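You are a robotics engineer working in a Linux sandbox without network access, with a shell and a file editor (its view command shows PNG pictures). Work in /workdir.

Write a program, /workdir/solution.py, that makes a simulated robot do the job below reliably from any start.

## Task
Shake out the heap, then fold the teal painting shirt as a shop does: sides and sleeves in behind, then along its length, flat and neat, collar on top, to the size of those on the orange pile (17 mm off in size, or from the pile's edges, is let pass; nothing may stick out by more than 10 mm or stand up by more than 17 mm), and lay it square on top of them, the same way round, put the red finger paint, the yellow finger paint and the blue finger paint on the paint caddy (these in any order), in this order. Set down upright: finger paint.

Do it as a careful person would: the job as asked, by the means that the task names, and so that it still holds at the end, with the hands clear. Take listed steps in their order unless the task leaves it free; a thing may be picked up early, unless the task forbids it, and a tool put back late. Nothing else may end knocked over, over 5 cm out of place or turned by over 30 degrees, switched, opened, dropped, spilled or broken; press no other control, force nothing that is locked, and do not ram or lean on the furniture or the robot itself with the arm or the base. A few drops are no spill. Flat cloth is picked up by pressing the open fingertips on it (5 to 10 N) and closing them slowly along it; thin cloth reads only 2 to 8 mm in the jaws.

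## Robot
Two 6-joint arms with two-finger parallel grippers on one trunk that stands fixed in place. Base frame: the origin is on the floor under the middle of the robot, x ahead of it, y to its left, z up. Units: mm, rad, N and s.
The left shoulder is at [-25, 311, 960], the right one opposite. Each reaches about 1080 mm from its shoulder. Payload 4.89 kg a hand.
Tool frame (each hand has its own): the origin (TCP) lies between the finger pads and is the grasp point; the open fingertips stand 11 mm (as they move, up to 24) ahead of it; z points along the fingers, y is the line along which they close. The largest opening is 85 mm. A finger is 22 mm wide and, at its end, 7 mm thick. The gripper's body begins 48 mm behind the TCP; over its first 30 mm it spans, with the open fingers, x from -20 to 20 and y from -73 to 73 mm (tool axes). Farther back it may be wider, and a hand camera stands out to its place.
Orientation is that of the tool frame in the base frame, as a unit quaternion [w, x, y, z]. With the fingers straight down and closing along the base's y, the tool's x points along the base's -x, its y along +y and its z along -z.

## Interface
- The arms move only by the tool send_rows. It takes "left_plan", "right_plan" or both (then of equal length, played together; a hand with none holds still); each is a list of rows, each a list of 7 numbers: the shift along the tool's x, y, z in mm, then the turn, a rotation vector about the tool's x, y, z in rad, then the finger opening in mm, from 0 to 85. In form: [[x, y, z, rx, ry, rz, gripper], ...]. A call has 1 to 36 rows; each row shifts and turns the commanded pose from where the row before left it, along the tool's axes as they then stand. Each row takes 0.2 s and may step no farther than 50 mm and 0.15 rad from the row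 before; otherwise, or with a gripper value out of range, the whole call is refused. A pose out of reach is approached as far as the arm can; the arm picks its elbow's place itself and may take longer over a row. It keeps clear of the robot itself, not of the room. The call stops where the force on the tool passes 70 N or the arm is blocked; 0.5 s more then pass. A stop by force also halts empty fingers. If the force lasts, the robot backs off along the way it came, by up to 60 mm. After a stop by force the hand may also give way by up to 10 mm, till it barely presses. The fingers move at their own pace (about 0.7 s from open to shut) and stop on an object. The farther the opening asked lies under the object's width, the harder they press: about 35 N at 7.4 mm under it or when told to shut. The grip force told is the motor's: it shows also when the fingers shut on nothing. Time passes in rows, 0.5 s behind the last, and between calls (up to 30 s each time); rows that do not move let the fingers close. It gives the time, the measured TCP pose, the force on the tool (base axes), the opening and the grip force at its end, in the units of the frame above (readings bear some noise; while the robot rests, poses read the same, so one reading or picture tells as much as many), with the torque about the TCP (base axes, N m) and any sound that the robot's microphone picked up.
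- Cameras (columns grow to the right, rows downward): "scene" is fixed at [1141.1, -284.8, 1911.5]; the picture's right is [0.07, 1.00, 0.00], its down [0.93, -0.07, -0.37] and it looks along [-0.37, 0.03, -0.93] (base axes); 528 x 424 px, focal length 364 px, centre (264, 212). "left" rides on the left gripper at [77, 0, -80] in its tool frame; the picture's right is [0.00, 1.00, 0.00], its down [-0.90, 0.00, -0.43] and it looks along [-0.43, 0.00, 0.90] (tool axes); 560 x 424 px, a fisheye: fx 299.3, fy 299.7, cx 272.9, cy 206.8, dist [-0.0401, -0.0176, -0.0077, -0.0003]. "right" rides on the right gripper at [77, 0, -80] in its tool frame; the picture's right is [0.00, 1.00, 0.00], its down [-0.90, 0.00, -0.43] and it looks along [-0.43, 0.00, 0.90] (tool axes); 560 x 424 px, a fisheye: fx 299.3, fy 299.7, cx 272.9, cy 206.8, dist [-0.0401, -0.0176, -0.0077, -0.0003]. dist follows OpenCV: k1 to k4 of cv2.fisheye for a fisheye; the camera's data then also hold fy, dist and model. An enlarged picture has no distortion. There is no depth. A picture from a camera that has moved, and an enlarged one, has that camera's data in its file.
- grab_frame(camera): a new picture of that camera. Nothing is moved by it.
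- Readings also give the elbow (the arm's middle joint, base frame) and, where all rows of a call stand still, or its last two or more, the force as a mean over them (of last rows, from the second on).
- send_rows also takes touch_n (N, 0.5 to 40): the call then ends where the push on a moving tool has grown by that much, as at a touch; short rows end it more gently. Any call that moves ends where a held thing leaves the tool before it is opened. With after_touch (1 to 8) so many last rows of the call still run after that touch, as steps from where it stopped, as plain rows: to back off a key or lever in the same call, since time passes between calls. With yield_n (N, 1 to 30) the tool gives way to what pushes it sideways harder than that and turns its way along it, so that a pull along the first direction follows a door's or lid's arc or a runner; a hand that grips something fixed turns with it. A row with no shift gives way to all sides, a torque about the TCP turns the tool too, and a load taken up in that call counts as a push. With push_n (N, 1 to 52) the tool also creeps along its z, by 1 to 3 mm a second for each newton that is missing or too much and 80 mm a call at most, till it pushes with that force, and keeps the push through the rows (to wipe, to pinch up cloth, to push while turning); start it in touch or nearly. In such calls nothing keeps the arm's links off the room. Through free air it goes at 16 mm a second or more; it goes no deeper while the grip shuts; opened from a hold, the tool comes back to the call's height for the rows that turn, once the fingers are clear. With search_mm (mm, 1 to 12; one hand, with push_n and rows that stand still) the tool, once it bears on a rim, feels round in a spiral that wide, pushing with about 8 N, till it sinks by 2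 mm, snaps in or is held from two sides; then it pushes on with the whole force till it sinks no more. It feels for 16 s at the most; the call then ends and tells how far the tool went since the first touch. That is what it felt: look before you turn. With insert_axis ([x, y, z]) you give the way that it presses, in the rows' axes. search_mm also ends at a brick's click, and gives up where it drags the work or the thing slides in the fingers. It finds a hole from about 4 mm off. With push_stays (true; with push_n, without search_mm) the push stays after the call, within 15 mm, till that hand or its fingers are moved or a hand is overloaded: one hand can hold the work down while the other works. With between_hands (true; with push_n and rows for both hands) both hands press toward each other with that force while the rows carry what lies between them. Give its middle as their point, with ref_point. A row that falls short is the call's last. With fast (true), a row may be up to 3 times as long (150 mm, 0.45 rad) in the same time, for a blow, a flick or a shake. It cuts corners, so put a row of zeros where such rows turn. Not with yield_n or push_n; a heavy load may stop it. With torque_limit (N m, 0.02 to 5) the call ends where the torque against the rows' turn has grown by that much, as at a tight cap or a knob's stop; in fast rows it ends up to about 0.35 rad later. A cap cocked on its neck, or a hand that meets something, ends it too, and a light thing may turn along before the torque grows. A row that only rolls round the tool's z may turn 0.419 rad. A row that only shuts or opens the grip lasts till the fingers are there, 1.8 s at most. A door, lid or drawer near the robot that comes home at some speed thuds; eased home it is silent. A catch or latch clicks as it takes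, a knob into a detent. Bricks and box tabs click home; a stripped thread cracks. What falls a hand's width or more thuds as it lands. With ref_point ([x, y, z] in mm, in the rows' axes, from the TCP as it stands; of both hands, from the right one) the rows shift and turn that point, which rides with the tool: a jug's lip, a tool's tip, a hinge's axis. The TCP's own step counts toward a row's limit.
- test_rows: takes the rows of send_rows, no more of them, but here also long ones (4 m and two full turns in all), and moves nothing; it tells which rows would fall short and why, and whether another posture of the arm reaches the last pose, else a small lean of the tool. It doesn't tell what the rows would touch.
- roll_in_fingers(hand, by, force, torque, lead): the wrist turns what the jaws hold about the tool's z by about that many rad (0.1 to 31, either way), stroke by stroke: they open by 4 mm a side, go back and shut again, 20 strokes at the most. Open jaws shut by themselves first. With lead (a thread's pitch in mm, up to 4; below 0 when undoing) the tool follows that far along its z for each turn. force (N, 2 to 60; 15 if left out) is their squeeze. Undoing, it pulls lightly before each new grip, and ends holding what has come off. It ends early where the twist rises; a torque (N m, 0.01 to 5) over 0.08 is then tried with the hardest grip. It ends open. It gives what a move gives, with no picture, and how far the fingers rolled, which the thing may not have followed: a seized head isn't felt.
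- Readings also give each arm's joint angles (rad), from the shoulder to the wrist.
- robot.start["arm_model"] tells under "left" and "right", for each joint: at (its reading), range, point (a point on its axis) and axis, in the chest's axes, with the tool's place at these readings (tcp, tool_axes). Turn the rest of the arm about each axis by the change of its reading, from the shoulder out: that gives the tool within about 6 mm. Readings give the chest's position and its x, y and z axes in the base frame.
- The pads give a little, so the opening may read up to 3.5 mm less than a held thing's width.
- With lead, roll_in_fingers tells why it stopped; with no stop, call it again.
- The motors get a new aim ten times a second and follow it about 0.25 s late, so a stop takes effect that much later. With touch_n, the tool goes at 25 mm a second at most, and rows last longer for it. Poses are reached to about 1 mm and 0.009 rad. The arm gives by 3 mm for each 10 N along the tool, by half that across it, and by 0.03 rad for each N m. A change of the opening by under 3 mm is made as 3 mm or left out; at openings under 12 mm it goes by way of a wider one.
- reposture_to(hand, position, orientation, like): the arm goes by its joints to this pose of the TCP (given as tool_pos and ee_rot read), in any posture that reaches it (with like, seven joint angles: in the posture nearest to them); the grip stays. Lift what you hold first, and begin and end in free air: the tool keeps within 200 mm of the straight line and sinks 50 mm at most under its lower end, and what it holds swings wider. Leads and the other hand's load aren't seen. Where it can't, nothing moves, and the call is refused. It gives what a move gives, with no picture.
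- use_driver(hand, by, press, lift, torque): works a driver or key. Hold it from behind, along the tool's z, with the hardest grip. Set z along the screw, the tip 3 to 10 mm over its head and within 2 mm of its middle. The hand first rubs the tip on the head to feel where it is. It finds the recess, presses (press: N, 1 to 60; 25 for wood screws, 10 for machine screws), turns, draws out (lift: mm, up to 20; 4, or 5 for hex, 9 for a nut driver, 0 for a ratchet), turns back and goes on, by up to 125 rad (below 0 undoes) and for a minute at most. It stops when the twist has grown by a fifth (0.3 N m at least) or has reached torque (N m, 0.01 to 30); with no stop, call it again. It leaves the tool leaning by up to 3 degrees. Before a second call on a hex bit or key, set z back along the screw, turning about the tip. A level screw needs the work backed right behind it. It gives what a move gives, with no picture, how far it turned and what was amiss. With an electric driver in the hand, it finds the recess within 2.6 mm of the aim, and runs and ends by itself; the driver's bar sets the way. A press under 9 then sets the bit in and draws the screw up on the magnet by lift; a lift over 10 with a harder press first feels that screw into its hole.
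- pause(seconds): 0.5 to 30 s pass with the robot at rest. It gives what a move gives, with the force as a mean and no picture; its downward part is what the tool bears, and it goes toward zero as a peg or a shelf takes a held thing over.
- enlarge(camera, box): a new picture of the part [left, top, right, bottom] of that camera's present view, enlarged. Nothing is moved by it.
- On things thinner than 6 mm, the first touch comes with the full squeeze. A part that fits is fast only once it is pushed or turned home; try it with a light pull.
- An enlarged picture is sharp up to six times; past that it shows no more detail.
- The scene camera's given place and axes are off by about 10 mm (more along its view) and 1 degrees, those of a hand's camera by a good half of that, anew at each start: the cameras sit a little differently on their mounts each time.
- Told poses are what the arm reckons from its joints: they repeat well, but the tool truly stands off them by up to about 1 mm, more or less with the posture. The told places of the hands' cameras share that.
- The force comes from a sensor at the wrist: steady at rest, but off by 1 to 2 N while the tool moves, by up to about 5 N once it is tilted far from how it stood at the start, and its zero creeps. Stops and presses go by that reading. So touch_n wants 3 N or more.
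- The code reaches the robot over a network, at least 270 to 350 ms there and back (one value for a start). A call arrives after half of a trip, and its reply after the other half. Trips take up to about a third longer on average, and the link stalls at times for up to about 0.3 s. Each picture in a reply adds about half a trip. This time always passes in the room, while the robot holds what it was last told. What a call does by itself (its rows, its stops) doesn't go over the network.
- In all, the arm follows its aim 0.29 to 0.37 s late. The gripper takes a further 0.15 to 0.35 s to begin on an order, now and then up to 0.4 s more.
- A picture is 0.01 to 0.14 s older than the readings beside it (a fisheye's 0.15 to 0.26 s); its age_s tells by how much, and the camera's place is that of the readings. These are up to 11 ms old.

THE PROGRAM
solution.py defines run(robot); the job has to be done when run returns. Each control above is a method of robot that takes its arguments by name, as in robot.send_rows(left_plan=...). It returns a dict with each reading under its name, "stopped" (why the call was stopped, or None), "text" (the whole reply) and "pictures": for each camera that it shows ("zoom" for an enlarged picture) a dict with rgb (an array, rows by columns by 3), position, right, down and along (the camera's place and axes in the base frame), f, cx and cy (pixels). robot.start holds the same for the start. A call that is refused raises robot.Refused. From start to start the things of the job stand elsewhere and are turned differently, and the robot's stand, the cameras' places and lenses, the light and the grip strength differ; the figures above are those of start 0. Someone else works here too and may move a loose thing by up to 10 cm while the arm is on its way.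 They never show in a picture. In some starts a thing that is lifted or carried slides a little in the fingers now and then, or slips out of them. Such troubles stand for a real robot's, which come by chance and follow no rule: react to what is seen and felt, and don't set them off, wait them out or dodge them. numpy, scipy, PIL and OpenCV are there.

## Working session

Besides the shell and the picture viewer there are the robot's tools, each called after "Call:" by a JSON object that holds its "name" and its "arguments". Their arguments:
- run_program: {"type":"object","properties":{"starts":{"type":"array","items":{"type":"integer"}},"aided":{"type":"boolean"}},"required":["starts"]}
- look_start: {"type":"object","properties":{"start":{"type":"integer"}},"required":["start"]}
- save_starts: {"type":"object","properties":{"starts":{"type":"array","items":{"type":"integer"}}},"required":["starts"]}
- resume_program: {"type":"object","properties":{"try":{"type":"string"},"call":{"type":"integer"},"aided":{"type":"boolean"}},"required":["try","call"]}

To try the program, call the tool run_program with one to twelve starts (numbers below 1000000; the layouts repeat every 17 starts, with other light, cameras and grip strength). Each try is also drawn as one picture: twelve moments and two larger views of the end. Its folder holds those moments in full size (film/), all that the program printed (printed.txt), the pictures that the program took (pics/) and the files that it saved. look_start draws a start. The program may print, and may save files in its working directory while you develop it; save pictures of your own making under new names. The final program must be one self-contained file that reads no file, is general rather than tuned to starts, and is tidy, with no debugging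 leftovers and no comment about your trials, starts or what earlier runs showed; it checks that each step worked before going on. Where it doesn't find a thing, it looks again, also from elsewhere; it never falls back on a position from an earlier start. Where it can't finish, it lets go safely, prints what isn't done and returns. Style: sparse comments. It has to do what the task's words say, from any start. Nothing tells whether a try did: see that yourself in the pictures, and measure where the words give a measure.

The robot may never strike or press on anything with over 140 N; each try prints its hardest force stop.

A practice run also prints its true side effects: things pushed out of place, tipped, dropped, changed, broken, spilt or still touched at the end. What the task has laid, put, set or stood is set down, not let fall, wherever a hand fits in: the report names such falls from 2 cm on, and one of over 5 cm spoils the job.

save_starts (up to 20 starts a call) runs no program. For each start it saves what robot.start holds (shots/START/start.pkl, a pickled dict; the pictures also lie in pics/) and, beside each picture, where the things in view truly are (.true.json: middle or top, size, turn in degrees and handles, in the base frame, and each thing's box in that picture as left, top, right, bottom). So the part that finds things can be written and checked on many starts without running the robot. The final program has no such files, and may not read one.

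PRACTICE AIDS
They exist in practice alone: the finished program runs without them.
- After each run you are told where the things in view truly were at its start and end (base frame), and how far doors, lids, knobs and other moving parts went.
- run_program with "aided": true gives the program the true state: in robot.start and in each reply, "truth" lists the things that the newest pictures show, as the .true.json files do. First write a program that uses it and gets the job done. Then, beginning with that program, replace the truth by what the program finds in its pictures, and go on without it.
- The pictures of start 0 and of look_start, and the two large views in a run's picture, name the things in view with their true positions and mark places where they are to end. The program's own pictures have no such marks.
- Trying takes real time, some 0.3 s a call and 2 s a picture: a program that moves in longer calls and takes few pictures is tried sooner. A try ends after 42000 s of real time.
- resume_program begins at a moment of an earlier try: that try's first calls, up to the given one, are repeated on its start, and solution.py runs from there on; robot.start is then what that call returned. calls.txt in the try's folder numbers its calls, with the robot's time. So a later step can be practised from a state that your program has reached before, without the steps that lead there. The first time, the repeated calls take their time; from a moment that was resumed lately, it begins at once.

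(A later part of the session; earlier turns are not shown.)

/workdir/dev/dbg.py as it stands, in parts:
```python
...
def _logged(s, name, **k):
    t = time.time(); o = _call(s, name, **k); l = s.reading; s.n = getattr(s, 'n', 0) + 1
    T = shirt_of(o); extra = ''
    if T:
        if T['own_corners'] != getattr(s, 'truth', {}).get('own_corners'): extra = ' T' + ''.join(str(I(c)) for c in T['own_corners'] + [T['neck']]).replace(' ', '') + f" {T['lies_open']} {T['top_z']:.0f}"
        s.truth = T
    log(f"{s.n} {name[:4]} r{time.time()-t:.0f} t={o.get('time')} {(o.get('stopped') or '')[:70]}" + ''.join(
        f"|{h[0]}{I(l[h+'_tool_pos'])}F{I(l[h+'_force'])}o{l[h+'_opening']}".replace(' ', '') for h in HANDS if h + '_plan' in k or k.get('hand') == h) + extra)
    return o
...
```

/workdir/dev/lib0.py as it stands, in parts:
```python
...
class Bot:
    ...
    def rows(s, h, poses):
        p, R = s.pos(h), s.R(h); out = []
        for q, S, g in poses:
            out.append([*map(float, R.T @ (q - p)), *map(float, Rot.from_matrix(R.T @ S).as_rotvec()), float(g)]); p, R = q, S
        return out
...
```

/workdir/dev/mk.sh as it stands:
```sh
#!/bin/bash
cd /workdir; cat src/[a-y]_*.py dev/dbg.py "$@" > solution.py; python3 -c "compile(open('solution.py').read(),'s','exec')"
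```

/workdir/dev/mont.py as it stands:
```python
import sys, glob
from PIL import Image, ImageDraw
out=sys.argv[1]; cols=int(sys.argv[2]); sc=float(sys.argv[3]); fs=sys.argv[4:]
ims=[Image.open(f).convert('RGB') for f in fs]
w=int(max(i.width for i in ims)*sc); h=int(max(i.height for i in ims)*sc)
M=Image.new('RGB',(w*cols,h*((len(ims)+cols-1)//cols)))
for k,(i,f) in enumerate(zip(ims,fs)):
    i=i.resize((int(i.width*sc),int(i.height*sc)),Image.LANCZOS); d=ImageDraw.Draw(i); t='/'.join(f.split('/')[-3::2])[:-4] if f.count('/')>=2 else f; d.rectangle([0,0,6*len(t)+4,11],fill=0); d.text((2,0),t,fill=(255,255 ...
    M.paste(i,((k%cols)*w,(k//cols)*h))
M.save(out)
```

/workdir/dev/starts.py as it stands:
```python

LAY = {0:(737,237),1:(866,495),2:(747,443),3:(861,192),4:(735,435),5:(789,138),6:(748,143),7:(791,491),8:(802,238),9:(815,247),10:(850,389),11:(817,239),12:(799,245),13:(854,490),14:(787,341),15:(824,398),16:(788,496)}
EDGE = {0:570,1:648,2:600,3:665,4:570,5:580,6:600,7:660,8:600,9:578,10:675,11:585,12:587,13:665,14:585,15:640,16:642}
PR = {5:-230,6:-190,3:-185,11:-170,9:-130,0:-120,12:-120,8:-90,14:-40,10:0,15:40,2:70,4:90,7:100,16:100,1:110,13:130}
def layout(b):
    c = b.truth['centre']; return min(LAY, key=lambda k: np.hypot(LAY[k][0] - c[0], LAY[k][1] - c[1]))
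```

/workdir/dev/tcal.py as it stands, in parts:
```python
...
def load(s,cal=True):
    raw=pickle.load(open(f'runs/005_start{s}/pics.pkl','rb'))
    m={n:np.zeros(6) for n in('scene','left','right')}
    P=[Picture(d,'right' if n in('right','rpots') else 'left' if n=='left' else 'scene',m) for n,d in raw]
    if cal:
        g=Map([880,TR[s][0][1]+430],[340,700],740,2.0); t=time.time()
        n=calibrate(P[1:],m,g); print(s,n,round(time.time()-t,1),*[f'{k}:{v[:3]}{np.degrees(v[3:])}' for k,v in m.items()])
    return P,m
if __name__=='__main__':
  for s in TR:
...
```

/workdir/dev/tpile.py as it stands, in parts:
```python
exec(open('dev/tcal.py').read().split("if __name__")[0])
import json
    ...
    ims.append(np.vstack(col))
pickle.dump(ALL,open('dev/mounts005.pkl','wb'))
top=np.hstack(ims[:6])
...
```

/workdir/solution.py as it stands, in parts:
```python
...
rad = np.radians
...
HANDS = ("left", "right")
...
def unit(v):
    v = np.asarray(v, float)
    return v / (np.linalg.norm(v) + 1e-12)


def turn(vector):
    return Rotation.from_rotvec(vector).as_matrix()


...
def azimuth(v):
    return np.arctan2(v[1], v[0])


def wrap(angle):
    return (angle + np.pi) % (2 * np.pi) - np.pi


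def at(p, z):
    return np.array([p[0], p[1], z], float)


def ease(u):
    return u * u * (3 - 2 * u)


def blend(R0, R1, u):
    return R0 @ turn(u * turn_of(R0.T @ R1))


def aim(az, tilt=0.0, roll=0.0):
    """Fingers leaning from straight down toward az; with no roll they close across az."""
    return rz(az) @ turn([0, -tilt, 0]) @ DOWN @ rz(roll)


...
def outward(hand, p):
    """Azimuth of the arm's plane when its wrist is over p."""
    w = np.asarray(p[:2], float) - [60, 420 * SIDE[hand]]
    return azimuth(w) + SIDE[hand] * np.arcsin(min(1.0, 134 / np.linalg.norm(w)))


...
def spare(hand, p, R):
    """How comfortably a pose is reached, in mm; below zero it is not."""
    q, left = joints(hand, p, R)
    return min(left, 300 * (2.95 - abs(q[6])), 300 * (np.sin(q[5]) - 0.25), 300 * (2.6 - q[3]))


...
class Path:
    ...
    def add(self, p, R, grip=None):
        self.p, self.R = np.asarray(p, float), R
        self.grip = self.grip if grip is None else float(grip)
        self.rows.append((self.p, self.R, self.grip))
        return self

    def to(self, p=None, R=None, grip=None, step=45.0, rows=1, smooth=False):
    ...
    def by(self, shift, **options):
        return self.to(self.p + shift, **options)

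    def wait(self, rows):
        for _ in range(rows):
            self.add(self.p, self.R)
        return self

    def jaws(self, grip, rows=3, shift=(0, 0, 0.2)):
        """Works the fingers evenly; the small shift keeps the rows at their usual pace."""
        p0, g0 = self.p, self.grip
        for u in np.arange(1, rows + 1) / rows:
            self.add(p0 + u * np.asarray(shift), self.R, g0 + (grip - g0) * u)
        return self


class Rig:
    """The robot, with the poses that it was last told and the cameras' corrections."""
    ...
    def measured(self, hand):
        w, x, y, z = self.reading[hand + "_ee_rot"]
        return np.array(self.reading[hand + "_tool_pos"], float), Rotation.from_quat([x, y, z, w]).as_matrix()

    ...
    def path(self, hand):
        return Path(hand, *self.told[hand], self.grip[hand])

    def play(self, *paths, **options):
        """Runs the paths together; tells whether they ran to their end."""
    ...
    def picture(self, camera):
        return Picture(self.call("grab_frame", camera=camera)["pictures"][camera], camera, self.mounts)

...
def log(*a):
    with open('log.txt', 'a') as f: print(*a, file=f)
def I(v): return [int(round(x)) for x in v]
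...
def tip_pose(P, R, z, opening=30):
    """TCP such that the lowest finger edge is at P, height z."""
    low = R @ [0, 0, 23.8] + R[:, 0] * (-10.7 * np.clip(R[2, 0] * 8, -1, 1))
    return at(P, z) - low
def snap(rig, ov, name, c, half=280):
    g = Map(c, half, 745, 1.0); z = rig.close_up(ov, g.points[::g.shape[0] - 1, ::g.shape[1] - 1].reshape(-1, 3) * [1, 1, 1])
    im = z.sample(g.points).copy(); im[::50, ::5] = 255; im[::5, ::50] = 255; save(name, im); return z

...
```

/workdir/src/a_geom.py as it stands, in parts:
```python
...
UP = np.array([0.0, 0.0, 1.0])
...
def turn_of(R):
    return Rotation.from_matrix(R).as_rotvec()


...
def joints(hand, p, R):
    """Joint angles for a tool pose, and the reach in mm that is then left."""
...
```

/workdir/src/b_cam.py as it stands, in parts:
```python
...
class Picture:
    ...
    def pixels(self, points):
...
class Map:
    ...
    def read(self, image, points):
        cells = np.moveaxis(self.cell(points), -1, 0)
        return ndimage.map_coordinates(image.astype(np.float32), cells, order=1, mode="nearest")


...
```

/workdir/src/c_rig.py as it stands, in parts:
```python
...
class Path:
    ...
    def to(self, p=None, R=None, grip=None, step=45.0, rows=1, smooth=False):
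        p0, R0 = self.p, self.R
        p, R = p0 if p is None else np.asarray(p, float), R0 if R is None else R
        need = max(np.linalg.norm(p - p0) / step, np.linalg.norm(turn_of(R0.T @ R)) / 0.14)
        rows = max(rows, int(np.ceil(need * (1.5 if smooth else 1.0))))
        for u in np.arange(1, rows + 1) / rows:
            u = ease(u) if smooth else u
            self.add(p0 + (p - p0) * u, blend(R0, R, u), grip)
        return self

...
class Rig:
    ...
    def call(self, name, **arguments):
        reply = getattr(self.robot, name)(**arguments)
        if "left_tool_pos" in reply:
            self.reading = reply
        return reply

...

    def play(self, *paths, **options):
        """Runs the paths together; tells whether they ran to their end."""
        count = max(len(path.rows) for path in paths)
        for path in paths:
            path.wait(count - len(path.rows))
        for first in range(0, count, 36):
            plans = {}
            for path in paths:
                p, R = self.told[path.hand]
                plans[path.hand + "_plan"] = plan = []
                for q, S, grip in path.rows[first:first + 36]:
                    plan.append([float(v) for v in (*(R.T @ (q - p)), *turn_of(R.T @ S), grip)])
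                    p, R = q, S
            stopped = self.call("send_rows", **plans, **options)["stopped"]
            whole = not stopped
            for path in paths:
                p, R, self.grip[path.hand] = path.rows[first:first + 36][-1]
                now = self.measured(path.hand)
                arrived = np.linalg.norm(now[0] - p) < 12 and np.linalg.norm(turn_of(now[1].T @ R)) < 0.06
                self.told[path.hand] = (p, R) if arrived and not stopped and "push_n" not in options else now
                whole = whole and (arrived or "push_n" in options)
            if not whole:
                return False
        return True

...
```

```bash
cd /workdir; cut -c1-200 runs/008_start0/log.txt; python3 dev/mont.py /tmp/m.png 2 1.0 runs/008_start0/s[12].png runs/008_start0/pics/*right.png;  python3 - <<'E'
import pickle
s=pickle.load(open('/workdir/shots/0/start.pkl','rb'))
print(s['arm_model']['right']['range'])
E
```

```text
1 grab r1 t=None  T[635,-525,742][633,-205,751][917,-163,749][899,-582,745][812,-353,746] 0.7 774
2 send r13 t=61.3 |r[660,-517,765]F[0,-1,5]o30.4
3 send r18 t=63.0 |r[661,-516,766]F[0,1,7]o2.3 T[642,-516,747][624,-216,751][905,-163,749][898,-583,744][809,-357,746] 0.69 774
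4 send r30 t=65.9 |r[661,-393,776]F[0,0,1]o2.3 T[641,-392,757][624,-216,751][905,-163,749][852,-578,741][808,-355,746] 0.59 773
5 grab r4 t=None 
6 send r17 t=69.7 |r[620,-620,899]F[1,0,1]o25.1 T[640,-389,758][624,-216,751][905,-163,749][851,-578,741][808,-355,746] 0.59 773
7 enla r1 t=None 
8 send r11 t=74.7 |r[660,-219,766]F[0,0,4]o25.1 T[640,-389,758][627,-215,749][905,-163,749][851,-578,741][808,-355,746] 0.59 773
9 send r17 t=76.6 |r[660,-219,766]F[0,0,5]o2.7 T[640,-389,758][641,-225,753][902,-162,749][851,-578,741][805,-353,746] 0.59 773
10 send r24 t=79.5 |r[660,-330,776]F[0,0,1]o2.3 T[635,-399,758][646,-337,746][848,-170,748][852,-578,741][799,-355,746] 0.5 776
11 grab r4 t=None 
12 send r21 t=83.6 |r[620,-620,900]F[0,0,0]o25.5 T[635,-399,758][643,-332,747][848,-170,748][852,-578,741][799,-355,746] 0.51 776
13 enla r1 t=None 
[[-2.96706, 2.96706], [-1.65806, 1.95477], [0.0, 0.0], [0.03491, 2.86234], [-1.15192, 4.76475], [-2.96706, 2.96706], [-3.05433, 3.05433]]
```

View /tmp/m.png

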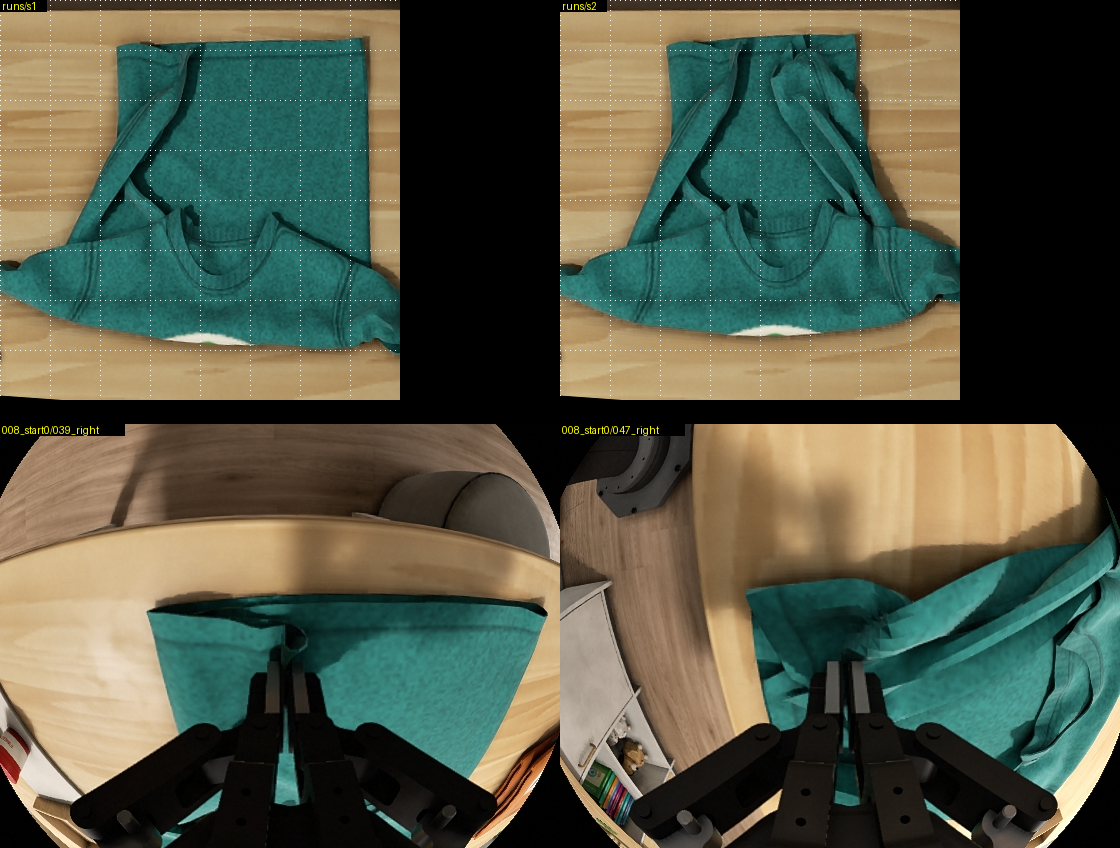

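```bash
cd /workdir
cat > /tmp/v.py <<'E'
exec(open('dev/tcal.py').read().split("if __name__")[0])
import json
M=pickle.load(open('dev/mounts005.pkl','rb'))
ims=[]
for s in (17,22,30):
    D=pickle.load(open(f'runs/005_start{s}/pics.pkl','rb'))
    T=[t for t in json.load(open(f'shots/{s%17}/pics/000_scene.true.json'))['things'] if 'teal' in t['name']][0]
    P,m=load(s)
    for p in (P[3],):
        im=p.rgb.copy()
        for k,c in enumerate(T['own_corners']+[T['neck']]):
            u=p.pixels(c).astype(int); cv2.circle(im,tuple(u),4,(255,0,0),-1); cv2.putText(im,str(k),tuple(u+5),0,.7,(255,255,0),2)
        ims.append(im)
cv2.imwrite('/tmp/m.png',np.hstack(ims)[...,::-1])
E
python3 /tmp/v.py
```

```text
17 {'scene': 303, 'left': 206, 'right': 403} 3.9 scene:[-3.7 -5.9  7.3][-0.2  0.9  0.3] left:[-0.7  2.   2.6][-0.2  0.  -0.6] right:[ 3.5  1.7 -9.3][-0.2  0.4 -0.1]
22 {'scene': 361, 'left': 196, 'right': 584} 4.7 scene:[ 3.6 -6.1  0.3][ 0.5 -0.8  0.3] left:[ 1.2 -6.  -6.7][-0.2 -0.2  0. ] right:[-0.4  2.4  1.7][ 0.2 -0.7 -0.2]
30 {'scene': 440, 'left': 294, 'right': 637} 4.1 scene:[ 2.8 -0.7  1.3][ 0.4 -0.6 -0.2] left:[ -3.2  -3.3 -12.3][-0.3  0.2  0.6] right:[-3.7 -1.8 -2.6][0.1 0.3 0.1]
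```

View /tmp/m.png

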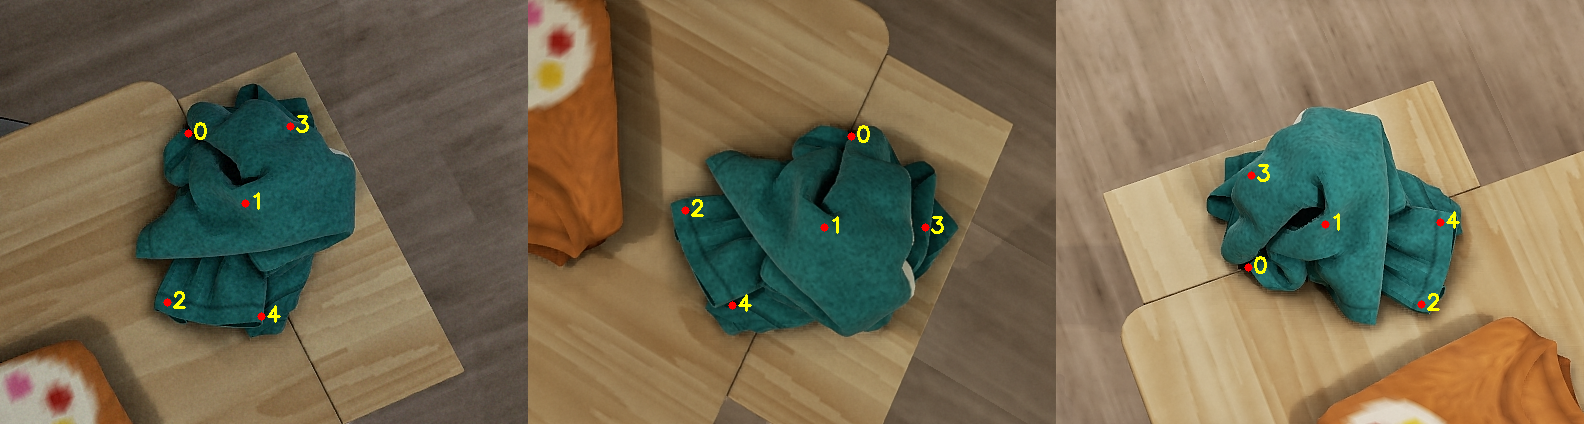

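```bash
cd /workdir; cat > dev/x1.py <<'E'

def oc(rig): return np.array(rig.truth['own_corners'] + [rig.truth['neck']], float)
def go(rig, *paths, **k):
    m = min(spare(p.hand, r[0], r[1]) for p in paths for r in p.rows)
    if m < 5: log('   SPARE', m)
    ok = rig.play(*paths, **k)
    if not ok: log('   SHORT', rig.reading['text'][:300].replace('\n', ' '))
    return ok
def pic(rig, cam, name):
    p = rig.picture(cam); PICS.append((name, cam, p.data, oc(rig), {h: rig.measured(h) for h in HANDS})); pickle.dump(PICS, open('pics.pkl', 'wb')); return p
PICS = []
def top(rig, ov, name, c, half=300):
    z = snap(rig, ov, name, c, half); PICS.append((name, 'scene', z.data, None, None)); pickle.dump(PICS, open('pics.pkl', 'wb')); return z
def fit_az(hand, p, az):
    o = outward(hand, p); return o + wrap(az - o)
def lean(hand, P, z, az=None, roll=0, least=0, margin=8):
    for t in range(least, 71, 2):
        R = aim(outward(hand, P) if az is None else az, rad(t), roll)
        if spare(hand, tip_pose(P, R, z), R) > margin: break
    return R
def yaw_to(path, az0, az1, **k):
    n = max(1, int(np.ceil(abs(az1 - az0) / .14 * 1.3)))
    for u in np.arange(1, n + 1) / n: path.add(path.p, aim(az0 + (az1 - az0) * (.5 * u + .5 * ease(u))))
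    return path
E
cat > dev/e7.py <<'E'

def run(robot):
    rig = Rig(robot); ov = rig.picture('scene'); L = layout(rig); var = L % 2
    edge, pr = EDGE[L], PR[L]; C = [edge + 180, pr - 230]
    c = np.array(rig.truth['centre']); tip = oc(rig)[2]; d = unit(at(c - tip, 0)); az = azimuth(d) - np.pi / 2
    P = tip + 8 * d; R = aim(az); log('layout', L, 'var', var, 'az', az)
    HL, HR = np.array([520., 60, 1335]), np.array([520., -60, 1335])
    RA, LA = aim(rad(45), rad(80)), aim(rad(-45), rad(80))
    l = rig.path('left').to(tip_pose(P, R, 880), R, 32).to(tip_pose(P, R, 752), step=30).to(tip_pose(P, R, 739.5), rows=3).wait(1)
    r = rig.path('right').to([440, -330, 900], aim(rad(50), rad(65)), 60)
    go(rig, l, r); go(rig, rig.path('left').to(grip=0))
    l = rig.path('left').to(at(P, 1000) - [20, 0, 0]).to([600, 200, 1260], step=40).to(HL, smooth=True).wait(4)
    go(rig, l); pic(rig, 'right', 'hangL')
    v = oc(rig)[3] - oc(rig)[0]; az1 = fit_az('left', HL, az + rad(225) - azimuth(v))
    az1 = outward('left', HL) + np.clip(az1 - outward('left', HL), -2.9, 2.9)
    go(rig, yaw_to(rig.path('left'), az, az1).wait(4)); pic(rig, 'right', 'hangL2')
    g = oc(rig)[3] + [0, 0, 6]
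    go(rig, rig.path('right').to(g - 90 * RA[:, 2], RA, 55)); pic(rig, 'right', 'near')
    g = oc(rig)[3] + [0, 0, 6]
    go(rig, rig.path('right').to(g, step=25).to(grip=0))
    l, r = rig.path('left'), rig.path('right'); l0, r0 = l.p, r.p
    azl = fit_az('left', HL, az1)
    for u in np.arange(1, 25) / 24:
        u = ease(u); s = np.sin(np.pi * u); w = (1 - np.cos(np.pi * u)) / 2
        l.add(l0 + (np.array([500, 60, 930]) - l0) * w + [0, 150 * s, 0], aim(azl + np.clip(rad(-45) - azl, -2, 2) * u, rad(35) * u))
        r.add(r0 + (HR - r0) * w - [0, 150 * s, 0], aim(rad(45), rad(80) * (1 - u)))
    l.jaws(45, 1).wait(3).to(l.p + [-60, 100, 0]); go(rig, l, r)
    go(rig, rig.path('left').to([430, 260, 1010], aim(rad(-55), rad(65)), 40)); pic(rig, 'left', 'hangR')
    azr = rad(45)
    if var:
        for a in (-45, -90 - 45):
            go(rig, yaw_to(rig.path('right'), azr, rad(a)).wait(3)); azr = rad(a); pic(rig, 'left', 'turn')
    v = oc(rig)[0] - HR; az1 = fit_az('right', HR, azr + rad(135) - azimuth(v))
    az1 = outward('right', HR) + np.clip(az1 - outward('right', HR), -2.9, 2.9)
    go(rig, yaw_to(rig.path('right'), azr, az1).wait(4)); pic(rig, 'left', 'hangR2')
    g = oc(rig)[0]
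    go(rig, rig.path('left').to(g - 90 * LA[:, 2], LA, 40)); pic(rig, 'left', 'near')
    g = oc(rig)[0]
    go(rig, rig.path('left').to(g, step=25).to(grip=0)); pic(rig, 'left', 'held')
    span = np.linalg.norm(rig.told['left'][0] - rig.told['right'][0]); dy = np.sqrt(span ** 2 - 70 ** 2); log('span', span)
    yl = pr - 35; x0 = edge - 40
    l, r = rig.path('left'), rig.path('right')
    n = 26
    l0, r0 = l.p, r.p; m0 = (l0 + r0) / 2; m1 = np.array([x0 - 20, yl - dy / 2, 1090]); e0 = (r0 - l0) / span; e1 = unit([0, -dy, 70])
    for u in np.arange(1, n + 1) / n:
        u = ease(u); e = unit(e0 + (e1 - e0) * u) * (span - 25 * np.sin(np.pi * u)) / 2; m = m0 + (m1 - m0) * u
        l.add(m - e, blend(LA, aim(rad(-55), rad(40)), u)); r.add(m + e, aim(az1 + (rad(60) - az1) * u, rad(15) * u))
    go(rig, l, r)
    l, r = rig.path('left'), rig.path('right')
    for dz in (60, -90, 0, 90, -90, 0, 30, 0, 0, 0): l.by([0, 0, dz]  , step=150); r.by([0, 0, dz], step=150)
    go(rig, l, r, fast=True); pic(rig, 'scene', 'two')
    xh = min(edge + 290, 60 + np.sqrt(1050 ** 2 - (420 - yl) ** 2))
    RL = lean('left', [xh, yl], 760, least=20); RR = lean('right', [xh + 70, yl - dy], 750, least=20)
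    l, r = rig.path('left'), rig.path('right')
    l.to([x0, yl, 900], rows=6).to(tip_pose([xh, yl], RL, 760), RL, rows=14, smooth=True); r.to([x0, yl - dy, 970], rows=6).to(tip_pose([xh + 70, yl - dy], RR, 750), RR, rows=14, smooth=True)
    go(rig, l, r)
    l, r = rig.path('left'), rig.path('right')
    l.jaws(30, 1).wait(2).by([-30, 25, 70]).to([520, yl + 200, 1000]); r.jaws(30, 1).wait(2).by([0, 0, 70]).to([520, yl - 560, 1000])
    go(rig, l, r); top(rig, ov, 's1', C)
    sides(rig, ov, C, edge, pr)
E
cat > dev/x2.py <<'E'

def sides(rig, ov, C, edge, pr):
    q = oc(rig); v = unit(at(q[1] - q[0], 0)); u = np.cross(UP, v); u = u * np.sign(u[1]); hm = (q[0] + q[1]) / 2
    A = hm + 92 * v - 14 * u; B = q[4] + 92 * v + 20 * u; log('pinch', I(A), I(B))
    for P in (A, B): P[0] = max(P[0], edge + 16)
    az = azimuth(-u); RL = lean('left', A, 739.5, az=az); RR = aim(az + np.pi)
    l, r = rig.path('left'), rig.path('right')
    for p, P, R in ((l, A, RL), (r, B, RR)): p.to(tip_pose(P, R, 810), R, 30)
    n = max(len(l.rows), len(r.rows))
    for p, P, R in ((l, A, RL), (r, B, RR)): p.wait(n - len(p.rows)).to(tip_pose(P, R, 752), rows=3).to(tip_pose(P, R, 739), rows=3).wait(1)
    go(rig, l, r); go(rig, rig.path('left').to(grip=0), rig.path('right').to(grip=0))
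    span = np.linalg.norm((A - B)[:2]) + 4; ya = A[1]; xn = edge + 25; w = 184
    def both(l, r, x, h, n, lean_=0.0):
        for p, y, a in ((l, ya, -1), (r, ya - span, 1)):
            R = aim(rad(-55), rad(32)) if a < 0 else aim(rad(55), rad(20))
            if h < 50: R = turn([0, -lean_, 0]) @ aim(a * np.pi / 2, rad(10))
            p.to(tip_pose([x, y], R, 740 + h), R, rows=n)
    l, r = rig.path('left'), rig.path('right')
    both(l, r, xn + 60, 170, 8); both(l, r, xn + 20, 350, 8); l.wait(4); r.wait(4)
    go(rig, l, r); pic(rig, 'scene', 'lineA'); pic(rig, 'left', 'lineA')
    l, r = rig.path('left'), rig.path('right')
    both(l, r, xn + w + 12, w + 5, 10); l.wait(1); r.wait(1); both(l, r, xn + 60, 66, 8); both(l, r, xn - 6, 8, 7, .8)
    go(rig, l, r)
    l, r = rig.path('left'), rig.path('right')
    for p, y in ((l, 200), (r, -560)): p.jaws(22, 1).wait(2).by(-40 * p.R[:, 2]).by([-20, 0, 50]).to([520, pr + y, 1000])
    go(rig, l, r); top(rig, ov, 's2', C)
    length(rig, ov, C, np.array([xn + w / 2, ya - span - 45 + 222]))
def length(rig, ov, C, M):
    R = aim(0)
    go(rig, rig.path('right').to(tip_pose(M, R, 810), R, 40).to(tip_pose(M, R, 760), rows=2).to(tip_pose(M, R, 741), rows=4).wait(1)); go(rig, rig.path('right').to(grip=0))
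    go(rig, rig.path('right').to(tip_pose(M, R, 990), step=25).wait(3), rig.path('left').to([M[0] - 140, M[1] + 330, 900], aim(rad(-65), rad(60)))); pic(rig, 'left', 'pack')
    R2 = turn([-.9, 0, 0]) @ R
    go(rig, rig.path('right').to(tip_pose(M + [0, 10], R, 955), rows=3).to(tip_pose(M + [0, 215], R2, 756), R2, step=20).jaws(25, 1).wait(2).by(-50 * R2[:, 2]).by([0, 0, 80]).to([520, M[1] - 200, 1000]), rig.path('left').by([-100, 200, 100]))
    top(rig, ov, 's3', C)
E
dev/mk.sh dev/x1.py dev/x2.py dev/e7.py
cat > dev/dry.py <<'E'
"""Dry run of solution.py against a fake robot that only follows the rows."""
import sys, pickle, json, os, numpy as np
from scipy.spatial.transform import Rotation as Ro
src = open('/workdir/solution.py').read(); s = int(sys.argv[1])
class Fake:
    class Refused(Exception): pass
    def __init__(f):
        f.start = pickle.load(open(f'/workdir/shots/{s}/start.pkl', 'rb')); f.st = dict(f.start); f.t = 0
        f.st['truth'] = json.load(open(f'/workdir/shots/{s}/pics/000_scene.true.json'))['things']; f.start['truth'] = f.st['truth']; f.st['stopped'] = None
    def send_rows(f, fast=False, **k):
        for h in ('left', 'right'):
            if h + '_plan' not in k: continue
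            w, x, y, z = f.st[h + '_ee_rot']; R = Ro.from_quat([x, y, z, w]); p = np.array(f.st[h + '_tool_pos']); rows = k[h + '_plan']; assert len(rows) <= 36
            for i, r in enumerate(rows):
                if np.linalg.norm(r[:3]) > 50 * (3 if fast else 1) or np.linalg.norm(r[3:6]) > .15 * (3 if fast else 1) and (np.linalg.norm(r[3:5]) > 1e-6 or abs(r[5]) > .419): print('TOO LONG', h, i, np.round(r, 2), 't', f.t)
                p = p + R.apply(r[:3]); R = R * Ro.from_rotvec(r[3:6])
            x, y, z, w = R.as_quat(); f.st[h + '_ee_rot'] = [w, x, y, z]; f.st[h + '_tool_pos'] = list(p); f.st[h + '_opening'] = max(2.5, rows[-1][6])
        f.t += .2 * len(rows) + 1.2; f.st['time'] = round(f.t, 1); HOOK(f); return dict(f.st)
    def grab_frame(f, camera): return dict(f.st, pictures=f.start['pictures'])
    def enlarge(f, camera, box): return dict(f.st, pictures={'zoom': f.start['pictures'][camera]})
    def pause(f, seconds): return dict(f.st)
def HOOK(f):
    T = [t for t in f.st['truth'] if 'teal' in t['name']][0]; L, R = f.st['left_tool_pos'], f.st['right_tool_pos']
    if L[2] > 1300: T['own_corners'] = [[550, 80, 835], [520, 10, 990], L, [500, 30, 855]]
    if R[2] > 1300: T['own_corners'] = [[500, -20, 990], [550, -80, 835], [500, -30, 855], R]
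    if f.t > 60 and L[2] < 800 and L[0] > 820 and L[1] < 150 and not hasattr(f, 'laid'):
        f.laid = 1; T['own_corners'] = [L, [L[0] - 310, L[1], 742], [R[0] - 450, R[1], 700], R]; T['neck'] = [L[0] - 155, L[1] - 400, 742]
os.makedirs('/tmp/dry', exist_ok=True); os.chdir('/tmp/dry'); open('log.txt', 'w').close()
g = {}; exec(src, g); g['run'](Fake())
print(''.join(l[:150] + ('' if len(l) <= 150 else '\n') for l in open('log.txt') if len(sys.argv) > 2 or 'SPARE' in l or 'SHORT' in l or 'layout' in l), open('log.txt').readlines()[-1][:40])
E
for s in 0 3 13 5; do python3 dev/dry.py $s; done
```

```text
Traceback (most recent call last):
  File "/workdir/dev/dry.py", line 29, in <module>
    g = {}; exec(src, g); g['run'](Fake())
                          ~~~~~~~~^^^^^^^^
  File "<string>", line 474, in run
NameError: name 'layout' is not defined
Traceback (most recent call last):
  File "/workdir/dev/dry.py", line 29, in <module>
    g = {}; exec(src, g); g['run'](Fake())
                          ~~~~~~~~^^^^^^^^
  File "<string>", line 474, in run
NameError: name 'layout' is not defined
Traceback (most recent call last):
  File "/workdir/dev/dry.py", line 29, in <module>
    g = {}; exec(src, g); g['run'](Fake())
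                          ~~~~~~~~^^^^^^^^
  File "<string>", line 474, in run
NameError: name 'layout' is not defined
Traceback (most recent call last):
  File "/workdir/dev/dry.py", line 29, in <module>
    g = {}; exec(src, g); g['run'](Fake())
                          ~~~~~~~~^^^^^^^^
  File "<string>", line 474, in run
NameError: name 'layout' is not defined
```

```bash
cd /workdir; dev/mk.sh dev/starts.py dev/x1.py dev/x2.py dev/e7.py; for s in 0 3 13 5; do python3 dev/dry.py $s; done
```

```text
layout 0 var 0 az 0.4311387407187821
   SPARE -60.02215130976505
   SPARE -99.34285817671702
   SPARE -34.142820081919155
   SPARE -61.60384613718208
   SPARE -96.34737207044225
   SPARE -90.08369077389034
   SPARE -50.77009671688813
   SPARE 0.03434758523455095
   SPARE 1.029162175449816
 40 enla r0 t=101.0 

TOO LONG right 8 [-2.684e+01 -1.970e+00  1.071e+01 -1.000e-02 -1.000e-02 -1.600e-01
  0.000e+00] t 45.800000000000004
TOO LONG right 9 [-2.746e+01 -6.620e+00  1.222e+01 -1.000e-02 -1.000e-02 -1.600e-01
  0.000e+00] t 45.800000000000004
TOO LONG right 10 [-2.671e+01 -1.161e+01  1.361e+01 -2.000e-02 -1.000e-02 -1.700e-01
  0.000e+00] t 45.800000000000004
TOO LONG right 11 [-2.450e+01 -1.648e+01  1.474e+01 -2.000e-02 -1.000e-02 -1.700e-01
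  0.000e+00] t 45.800000000000004
TOO LONG right 12 [-2.098e+01 -2.074e+01  1.549e+01 -2.000e-02 -2.000e-02 -1.800e-01
  0.000e+00] t 45.800000000000004
TOO LONG right 13 [-1.644e+01 -2.400e+01  1.577e+01 -2.000e-02 -2.000e-02 -1.800e-01
  0.000e+00] t 45.800000000000004
TOO LONG right 14 [-1.134e+01 -2.599e+01  1.553e+01 -3.000e-02 -1.000e-02 -1.700e-01
  0.000e+00] t 45.800000000000004
TOO LONG right 15 [-6.140e+00 -2.665e+01  1.479e+01 -3.000e-02 -1.000e-02 -1.700e-01
  0.000e+00] t 45.800000000000004
TOO LONG right 16 [-1.290e+00 -2.604e+01  1.364e+01 -3.000e-02 -1.000e-02 -1.600e-01
  0.000e+00] t 45.800000000000004
TOO LONG right 17 [ 2.860e+00 -2.438e+01  1.219e+01 -3.000e-02 -1.000e-02 -1.500e-01
  0.000e+00] t 45.800000000000004
layout 3 var 1 az 0.500068743215313
   SPARE -60.02215130976505
   SPARE -11.303781108280305
   SPARE -99.34285817671662
   SPARE -34.142820081919155
   SPARE -61.60384613718208
   SPARE -25.770135669293495
 44 enla r0 t=108.2 

TOO LONG right 8 [-1.131e+01  1.700e+00  9.790e+00 -1.000e-02 -1.000e-02 -1.600e-01
  0.000e+00] t 46.2
TOO LONG right 9 [-1.191e+01 -2.400e-01  1.109e+01 -1.000e-02 -1.000e-02 -1.600e-01
  0.000e+00] t 46.2
TOO LONG right 10 [-1.188e+01 -2.420e+00  1.232e+01 -2.000e-02 -1.000e-02 -1.700e-01
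  0.000e+00] t 46.2
TOO LONG right 11 [-1.115e+01 -4.600e+00  1.339e+01 -2.000e-02 -1.000e-02 -1.700e-01
  0.000e+00] t 46.2
TOO LONG right 12 [-9.78 -6.54 14.19 -0.02 -0.02 -0.18  0.  ] t 46.2
TOO LONG right 13 [-7.92 -8.03 14.65 -0.02 -0.02 -0.18  0.  ] t 46.2
TOO LONG right 14 [-5.830e+00 -8.960e+00  1.472e+01 -3.000e-02 -1.000e-02 -1.700e-01
  0.000e+00] t 46.2
TOO LONG right 15 [-3.72e+00 -9.33e+00  1.44e+01 -3.00e-02 -1.00e-02 -1.70e-01  0.00e+00] t 46.2
TOO LONG right 16 [-1.790e+00 -9.200e+00  1.373e+01 -3.000e-02 -1.000e-02 -1.600e-01
  0.000e+00] t 46.2
TOO LONG right 17 [-1.800e-01 -8.690e+00  1.278e+01 -3.000e-02 -1.000e-02 -1.500e-01
  0.000e+00] t 46.2
layout 13 var 1 az 0.39896065773302425
   SPARE -60.02215130976505
   SPARE -99.34285817671662
   SPARE -34.142820081919155
   SPARE -61.60384613718208
   SPARE -161.36978869916436
 44 enla r0 t=108.4 

TOO LONG right 8 [-2.807e+01 -6.700e+00  1.078e+01 -1.000e-02 -1.000e-02 -1.600e-01
  0.000e+00] t 45.800000000000004
TOO LONG right 9 [-2.797e+01 -1.174e+01  1.226e+01 -1.000e-02 -1.000e-02 -1.600e-01
  0.000e+00] t 45.800000000000004
TOO LONG right 10 [-2.635e+01 -1.694e+01  1.358e+01 -2.000e-02 -1.000e-02 -1.700e-01
  0.000e+00] t 45.800000000000004
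TOO LONG right 11 [-2.322e+01 -2.180e+01  1.461e+01 -2.000e-02 -1.000e-02 -1.700e-01
  0.000e+00] t 45.800000000000004
TOO LONG right 12 [-1.877e+01 -2.581e+01  1.524e+01 -2.000e-02 -2.000e-02 -1.800e-01
  0.000e+00] t 45.800000000000004
TOO LONG right 13 [-1.339e+01 -2.860e+01  1.537e+01 -2.000e-02 -2.000e-02 -1.800e-01
  0.000e+00] t 45.800000000000004
TOO LONG right 14 [-7.580e+00 -2.993e+01  1.497e+01 -3.000e-02 -1.000e-02 -1.700e-01
  0.000e+00] t 45.800000000000004
TOO LONG right 15 [-1.880e+00 -2.979e+01  1.410e+01 -3.000e-02 -1.000e-02 -1.700e-01
  0.000e+00] t 45.800000000000004
TOO LONG right 16 [ 3.250e+00 -2.831e+01  1.283e+01 -3.000e-02 -1.000e-02 -1.600e-01
  0.000e+00] t 45.800000000000004
TOO LONG right 17 [ 7.450e+00 -2.578e+01  1.131e+01 -3.000e-02 -1.000e-02 -1.500e-01
  0.000e+00] t 45.800000000000004
layout 5 var 1 az 0.3619587572377292
   SPARE -60.02215130976505
   SPARE -99.34285817671662
   SPARE -34.142820081919155
   SPARE -61.60384613718208
 44 enla r0 t=108.0 
```

```bash
cd /workdir; python3 - <<'E'
s=open('src/c_rig.py').read()
old=s[s.index("    def play(self"):s.index("            stopped = self.call(\"send_rows\"")]
new='''    def play(self, *paths, **options):
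        """Runs the paths together; tells whether they ran to their end."""
        count = max(len(path.rows) for path in paths)
        limit = 3 if options.get("fast") else 1
        wanted, paths = paths, [self.path(path.hand) for path in paths]
        for rows in zip(*(path.wait(count - len(path.rows)).rows for path in wanted)):
            parts = max(max(np.linalg.norm(p - path.p) / 49, np.linalg.norm(turn_of(path.R.T @ R)) / 0.147)
                        for path, (p, R, _) in zip(paths, rows))
            for path, row in zip(paths, rows):
                path.to(*row, rows=max(1, int(np.ceil(parts / limit))), step=None)
        for first in range(0, len(paths[0].rows), 36):
            plans = {}
            for path in paths:
                p, R = self.told[path.hand]
                plans[path.hand + "_plan"] = plan = []
                for q, S, grip in path.rows[first:first + 36]:
                    plan.append([float(v) for v in (*(R.T @ (q - p)), *turn_of(R.T @ S), grip)])
                    p, R = q, S
'''
s=s.replace(old,new)
s=s.replace('''        need = max(np.linalg.norm(p - p0) / step, np.linalg.norm(turn_of(R0.T @ R)) / 0.14)
        rows = max(rows, int(np.ceil(need * (1.5 if smooth else 1.0))))
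''','''        if step:
            need = max(np.linalg.norm(p - p0) / step, np.linalg.norm(turn_of(R0.T @ R)) / 0.14)
            rows = max(rows, int(np.ceil(need * (1.5 if smooth else 1.0))))
''')
open('src/c_rig.py','w').write(s)
s=open('dev/x1.py').read()
s=s.replace("""    m = min(spare(p.hand, r[0], r[1]) for p in paths for r in p.rows)
    if m < 5: log('   SPARE', m)
""","""    for p in paths:
        m, i = min((spare(p.hand, r[0], r[1]), i) for i, r in enumerate(p.rows)); q, left = joints(p.hand, *p.rows[i][:2])
        if m < 3: log('   SPARE', getattr(rig, 'n', 0) + 1, p.hand, i, '/', len(p.rows), round(m), I(p.rows[i][0]), q.round(2), round(left))
""")
open('dev/x1.py','w').write(s)
E
dev/mk.sh dev/starts.py dev/x1.py dev/x2.py dev/e7.py; for s in 0 3 13; do python3 dev/dry.py $s; done
```

```text
layout 0 var 0 az 0.4311387407187821
   SPARE 2 right 10 / 11 -60 [440, -330, 900] [-0.88 -0.18  0.    2.8   2.26  0.47 -1.98] 674
   SPARE 8 right 1 / 7 -99 [439, -245, 893] [-0.6   0.6   0.    2.93  3.85  0.38 -1.24] 725
   SPARE 12 left 2 / 4 -34 [432, 235, 990] [-0.48 -0.46  0.    2.71  2.51  0.59 -1.25] 641
   SPARE 16 left 1 / 5 -62 [433, 173, 1008] [-0.3   0.01  0.    2.81  3.64  0.5  -0.69] 676
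   SPARE 26 right 21 / 29 -96 [900, 149, 834] [ 0.46  1.44  0.    0.    1.44  1.57 -0.23] -96
   SPARE 27 right 0 / 1 -90 [900, 149, 763] [ 0.46  1.52  0.    0.    1.52  1.57 -0.23] -90
   SPARE 28 right 0 / 29 -51 [886, 108, 773] [ 0.43  1.51  0.    0.    1.53  1.56 -0.28] -51
   SPARE 32 right 5 / 11 0 [523, -555, 843] [-0.95  0.36  0.    2.6   3.33  0.83 -2.45] 596
   SPARE 38 left 5 / 6 1 [447, 153, 1000] [-0.2  -0.17  0.    2.6   2.81  0.57 -1.12] 595
 40 enla r0 t=101.0 

layout 3 var 1 az 0.500068743215313
   SPARE 2 left 8 / 18 -2 [910, 102, 904] [0.21 1.34 0.   0.   1.34 1.57 0.71] -2
   SPARE 2 right 13 / 14 -60 [440, -330, 900] [-0.88 -0.18  0.    2.8   2.26  0.47 -1.98] 674
   SPARE 4 left 5 / 27 -11 [890, 102, 1000] [0.21 1.22 0.   0.   1.22 1.57 0.71] -11
   SPARE 8 right 1 / 7 -99 [439, -245, 893] [-0.6   0.6   0.    2.93  3.85  0.38 -1.24] 725
   SPARE 12 left 2 / 4 -34 [432, 235, 990] [-0.48 -0.46  0.    2.71  2.51  0.59 -1.25] 641
   SPARE 20 left 1 / 5 -62 [433, 173, 1008] [-0.3   0.01  0.    2.81  3.64  0.5  -0.69] 676
   SPARE 35 left 9 / 26 -26 [884, -228, 955] [ 0.48  1.39  0.    0.    1.9   1.32 -0.41] -26
 44 enla r0 t=110.2 

layout 13 var 1 az 0.39896065773302425
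   SPARE 2 right 10 / 11 -60 [440, -330, 900] [-0.88 -0.18  0.    2.8   2.26  0.47 -1.98] 674
   SPARE 8 right 1 / 7 -99 [439, -245, 893] [-0.6   0.6   0.    2.93  3.85  0.38 -1.24] 725
   SPARE 12 left 2 / 4 -34 [432, 235, 990] [-0.48 -0.46  0.    2.71  2.51  0.59 -1.25] 641
   SPARE 20 left 1 / 5 -62 [433, 173, 1008] [-0.3   0.01  0.    2.81  3.64  0.5  -0.69] 676
   SPARE 42 right 25 / 39 -161 [782, 160, 882] [0.69 1.43 0.   0.   0.76 2.22 0.93] -161
 44 enla r0 t=110.4 
```

```bash
cd /workdir; python3 - <<'E'
s=open('dev/e7.py').read()
s=s.replace("RA, LA = aim(rad(45), rad(80)), aim(rad(-45), rad(80))","RA, LA = aim(rad(80), rad(60)), aim(rad(-80), rad(60))")
s=s.replace("to([440, -330, 900], aim(rad(50), rad(65)), 60)","to([540, -260, 900], RA, 60)")
s=s.replace("az + rad(225) - azimuth(v)","az + rad(260) - azimuth(v)")
s=s.replace("aim(rad(45), rad(80) * (1 - u))","aim(rad(80 - 35 * u), rad(60) * (1 - u))")
s=s.replace("to([430, 260, 1010], aim(rad(-55), rad(65)), 40)","to([540, 220, 1010], LA, 40)")
s=s.replace("azr + rad(135) - azimuth(v)","azr + rad(100) - azimuth(v)")
s=s.replace("l.jaws(45, 1).wait(3).to(l.p + [-60, 100, 0])","l.jaws(45, 1).wait(3).to(l.p + [0, 100, 0])")
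open('dev/e7.py','w').write(s)
E
dev/mk.sh dev/starts.py dev/x1.py dev/x2.py dev/e7.py; for s in 0 9 12 8 14 2; do python3 dev/dry.py $s; done
```

```text
layout 0 var 0 az 0.4311387407187821
   SPARE 26 right 21 / 29 -96 [900, 149, 834] [ 0.46  1.44  0.    0.    1.44  1.57 -0.23] -96
   SPARE 27 right 0 / 1 -90 [900, 149, 763] [ 0.46  1.52  0.    0.    1.52  1.57 -0.23] -90
   SPARE 28 right 0 / 29 -51 [886, 108, 773] [ 0.43  1.51  0.    0.    1.53  1.56 -0.28] -51
   SPARE 32 right 5 / 11 0 [523, -555, 843] [-0.95  0.36  0.    2.6   3.33  0.83 -2.45] 596
   SPARE 38 left 5 / 6 1 [447, 153, 1000] [-0.2  -0.17  0.    2.6   2.81  0.57 -1.12] 595
 40 enla r0 t=101.8 

layout 9 var 1 az 0.49576507510444134
 45 enla r0 t=112.2 

layout 12 var 0 az 0.4514530915525543
   SPARE 26 right 22 / 30 -154 [963, 159, 834] [ 0.44  1.45  0.    0.    1.45  1.57 -0.25] -154
   SPARE 27 right 0 / 1 -149 [963, 159, 763] [ 0.44  1.52  0.    0.    1.52  1.57 -0.25] -149
   SPARE 28 right 0 / 31 -111 [948, 120, 772] [ 0.41  1.51  0.    0.    1.53  1.56 -0.29] -111
 40 enla r0 t=103.0 

layout 8 var 0 az 0.3448678227809352
   SPARE 26 right 21 / 29 -145 [962, 143, 834] [ 0.43  1.45  0.    0.    1.45  1.57 -0.26] -145
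   SPARE 27 right 0 / 1 -139 [962, 143, 763] [ 0.43  1.52  0.    0.    1.52  1.57 -0.26] -139
   SPARE 28 right 0 / 30 -101 [947, 103, 772] [ 0.4   1.51  0.    0.    1.53  1.56 -0.31] -101
 40 enla r0 t=103.2 

layout 14 var 0 az 0.48783643865964255
   SPARE 26 right 22 / 30 -202 [952, 258, 834] [ 0.53  1.46  0.    0.    1.46  1.57 -0.16] -202
   SPARE 27 right 0 / 1 -197 [952, 258, 763] [ 0.53  1.53  0.    0.    1.53  1.57 -0.16] -197
   SPARE 28 right 0 / 34 -158 [939, 217, 771] [ 0.5   1.52  0.    0.    1.53  1.57 -0.2 ] -158
 40 enla r0 t=103.6 

layout 2 var 0 az 0.35344023035167327
   SPARE 26 right 21 / 29 -226 [907, 349, 834] [ 0.62  1.46  0.    0.    1.46  1.57 -0.08] -226
   SPARE 27 right 0 / 1 -220 [907, 349, 763] [ 0.62  1.53  0.    0.    1.53  1.57 -0.08] -220
   SPARE 28 right 0 / 36 -181 [898, 306, 770] [ 0.59  1.52  0.    0.    1.53  1.57 -0.11] -181
 40 enla r0 t=104.0 
```

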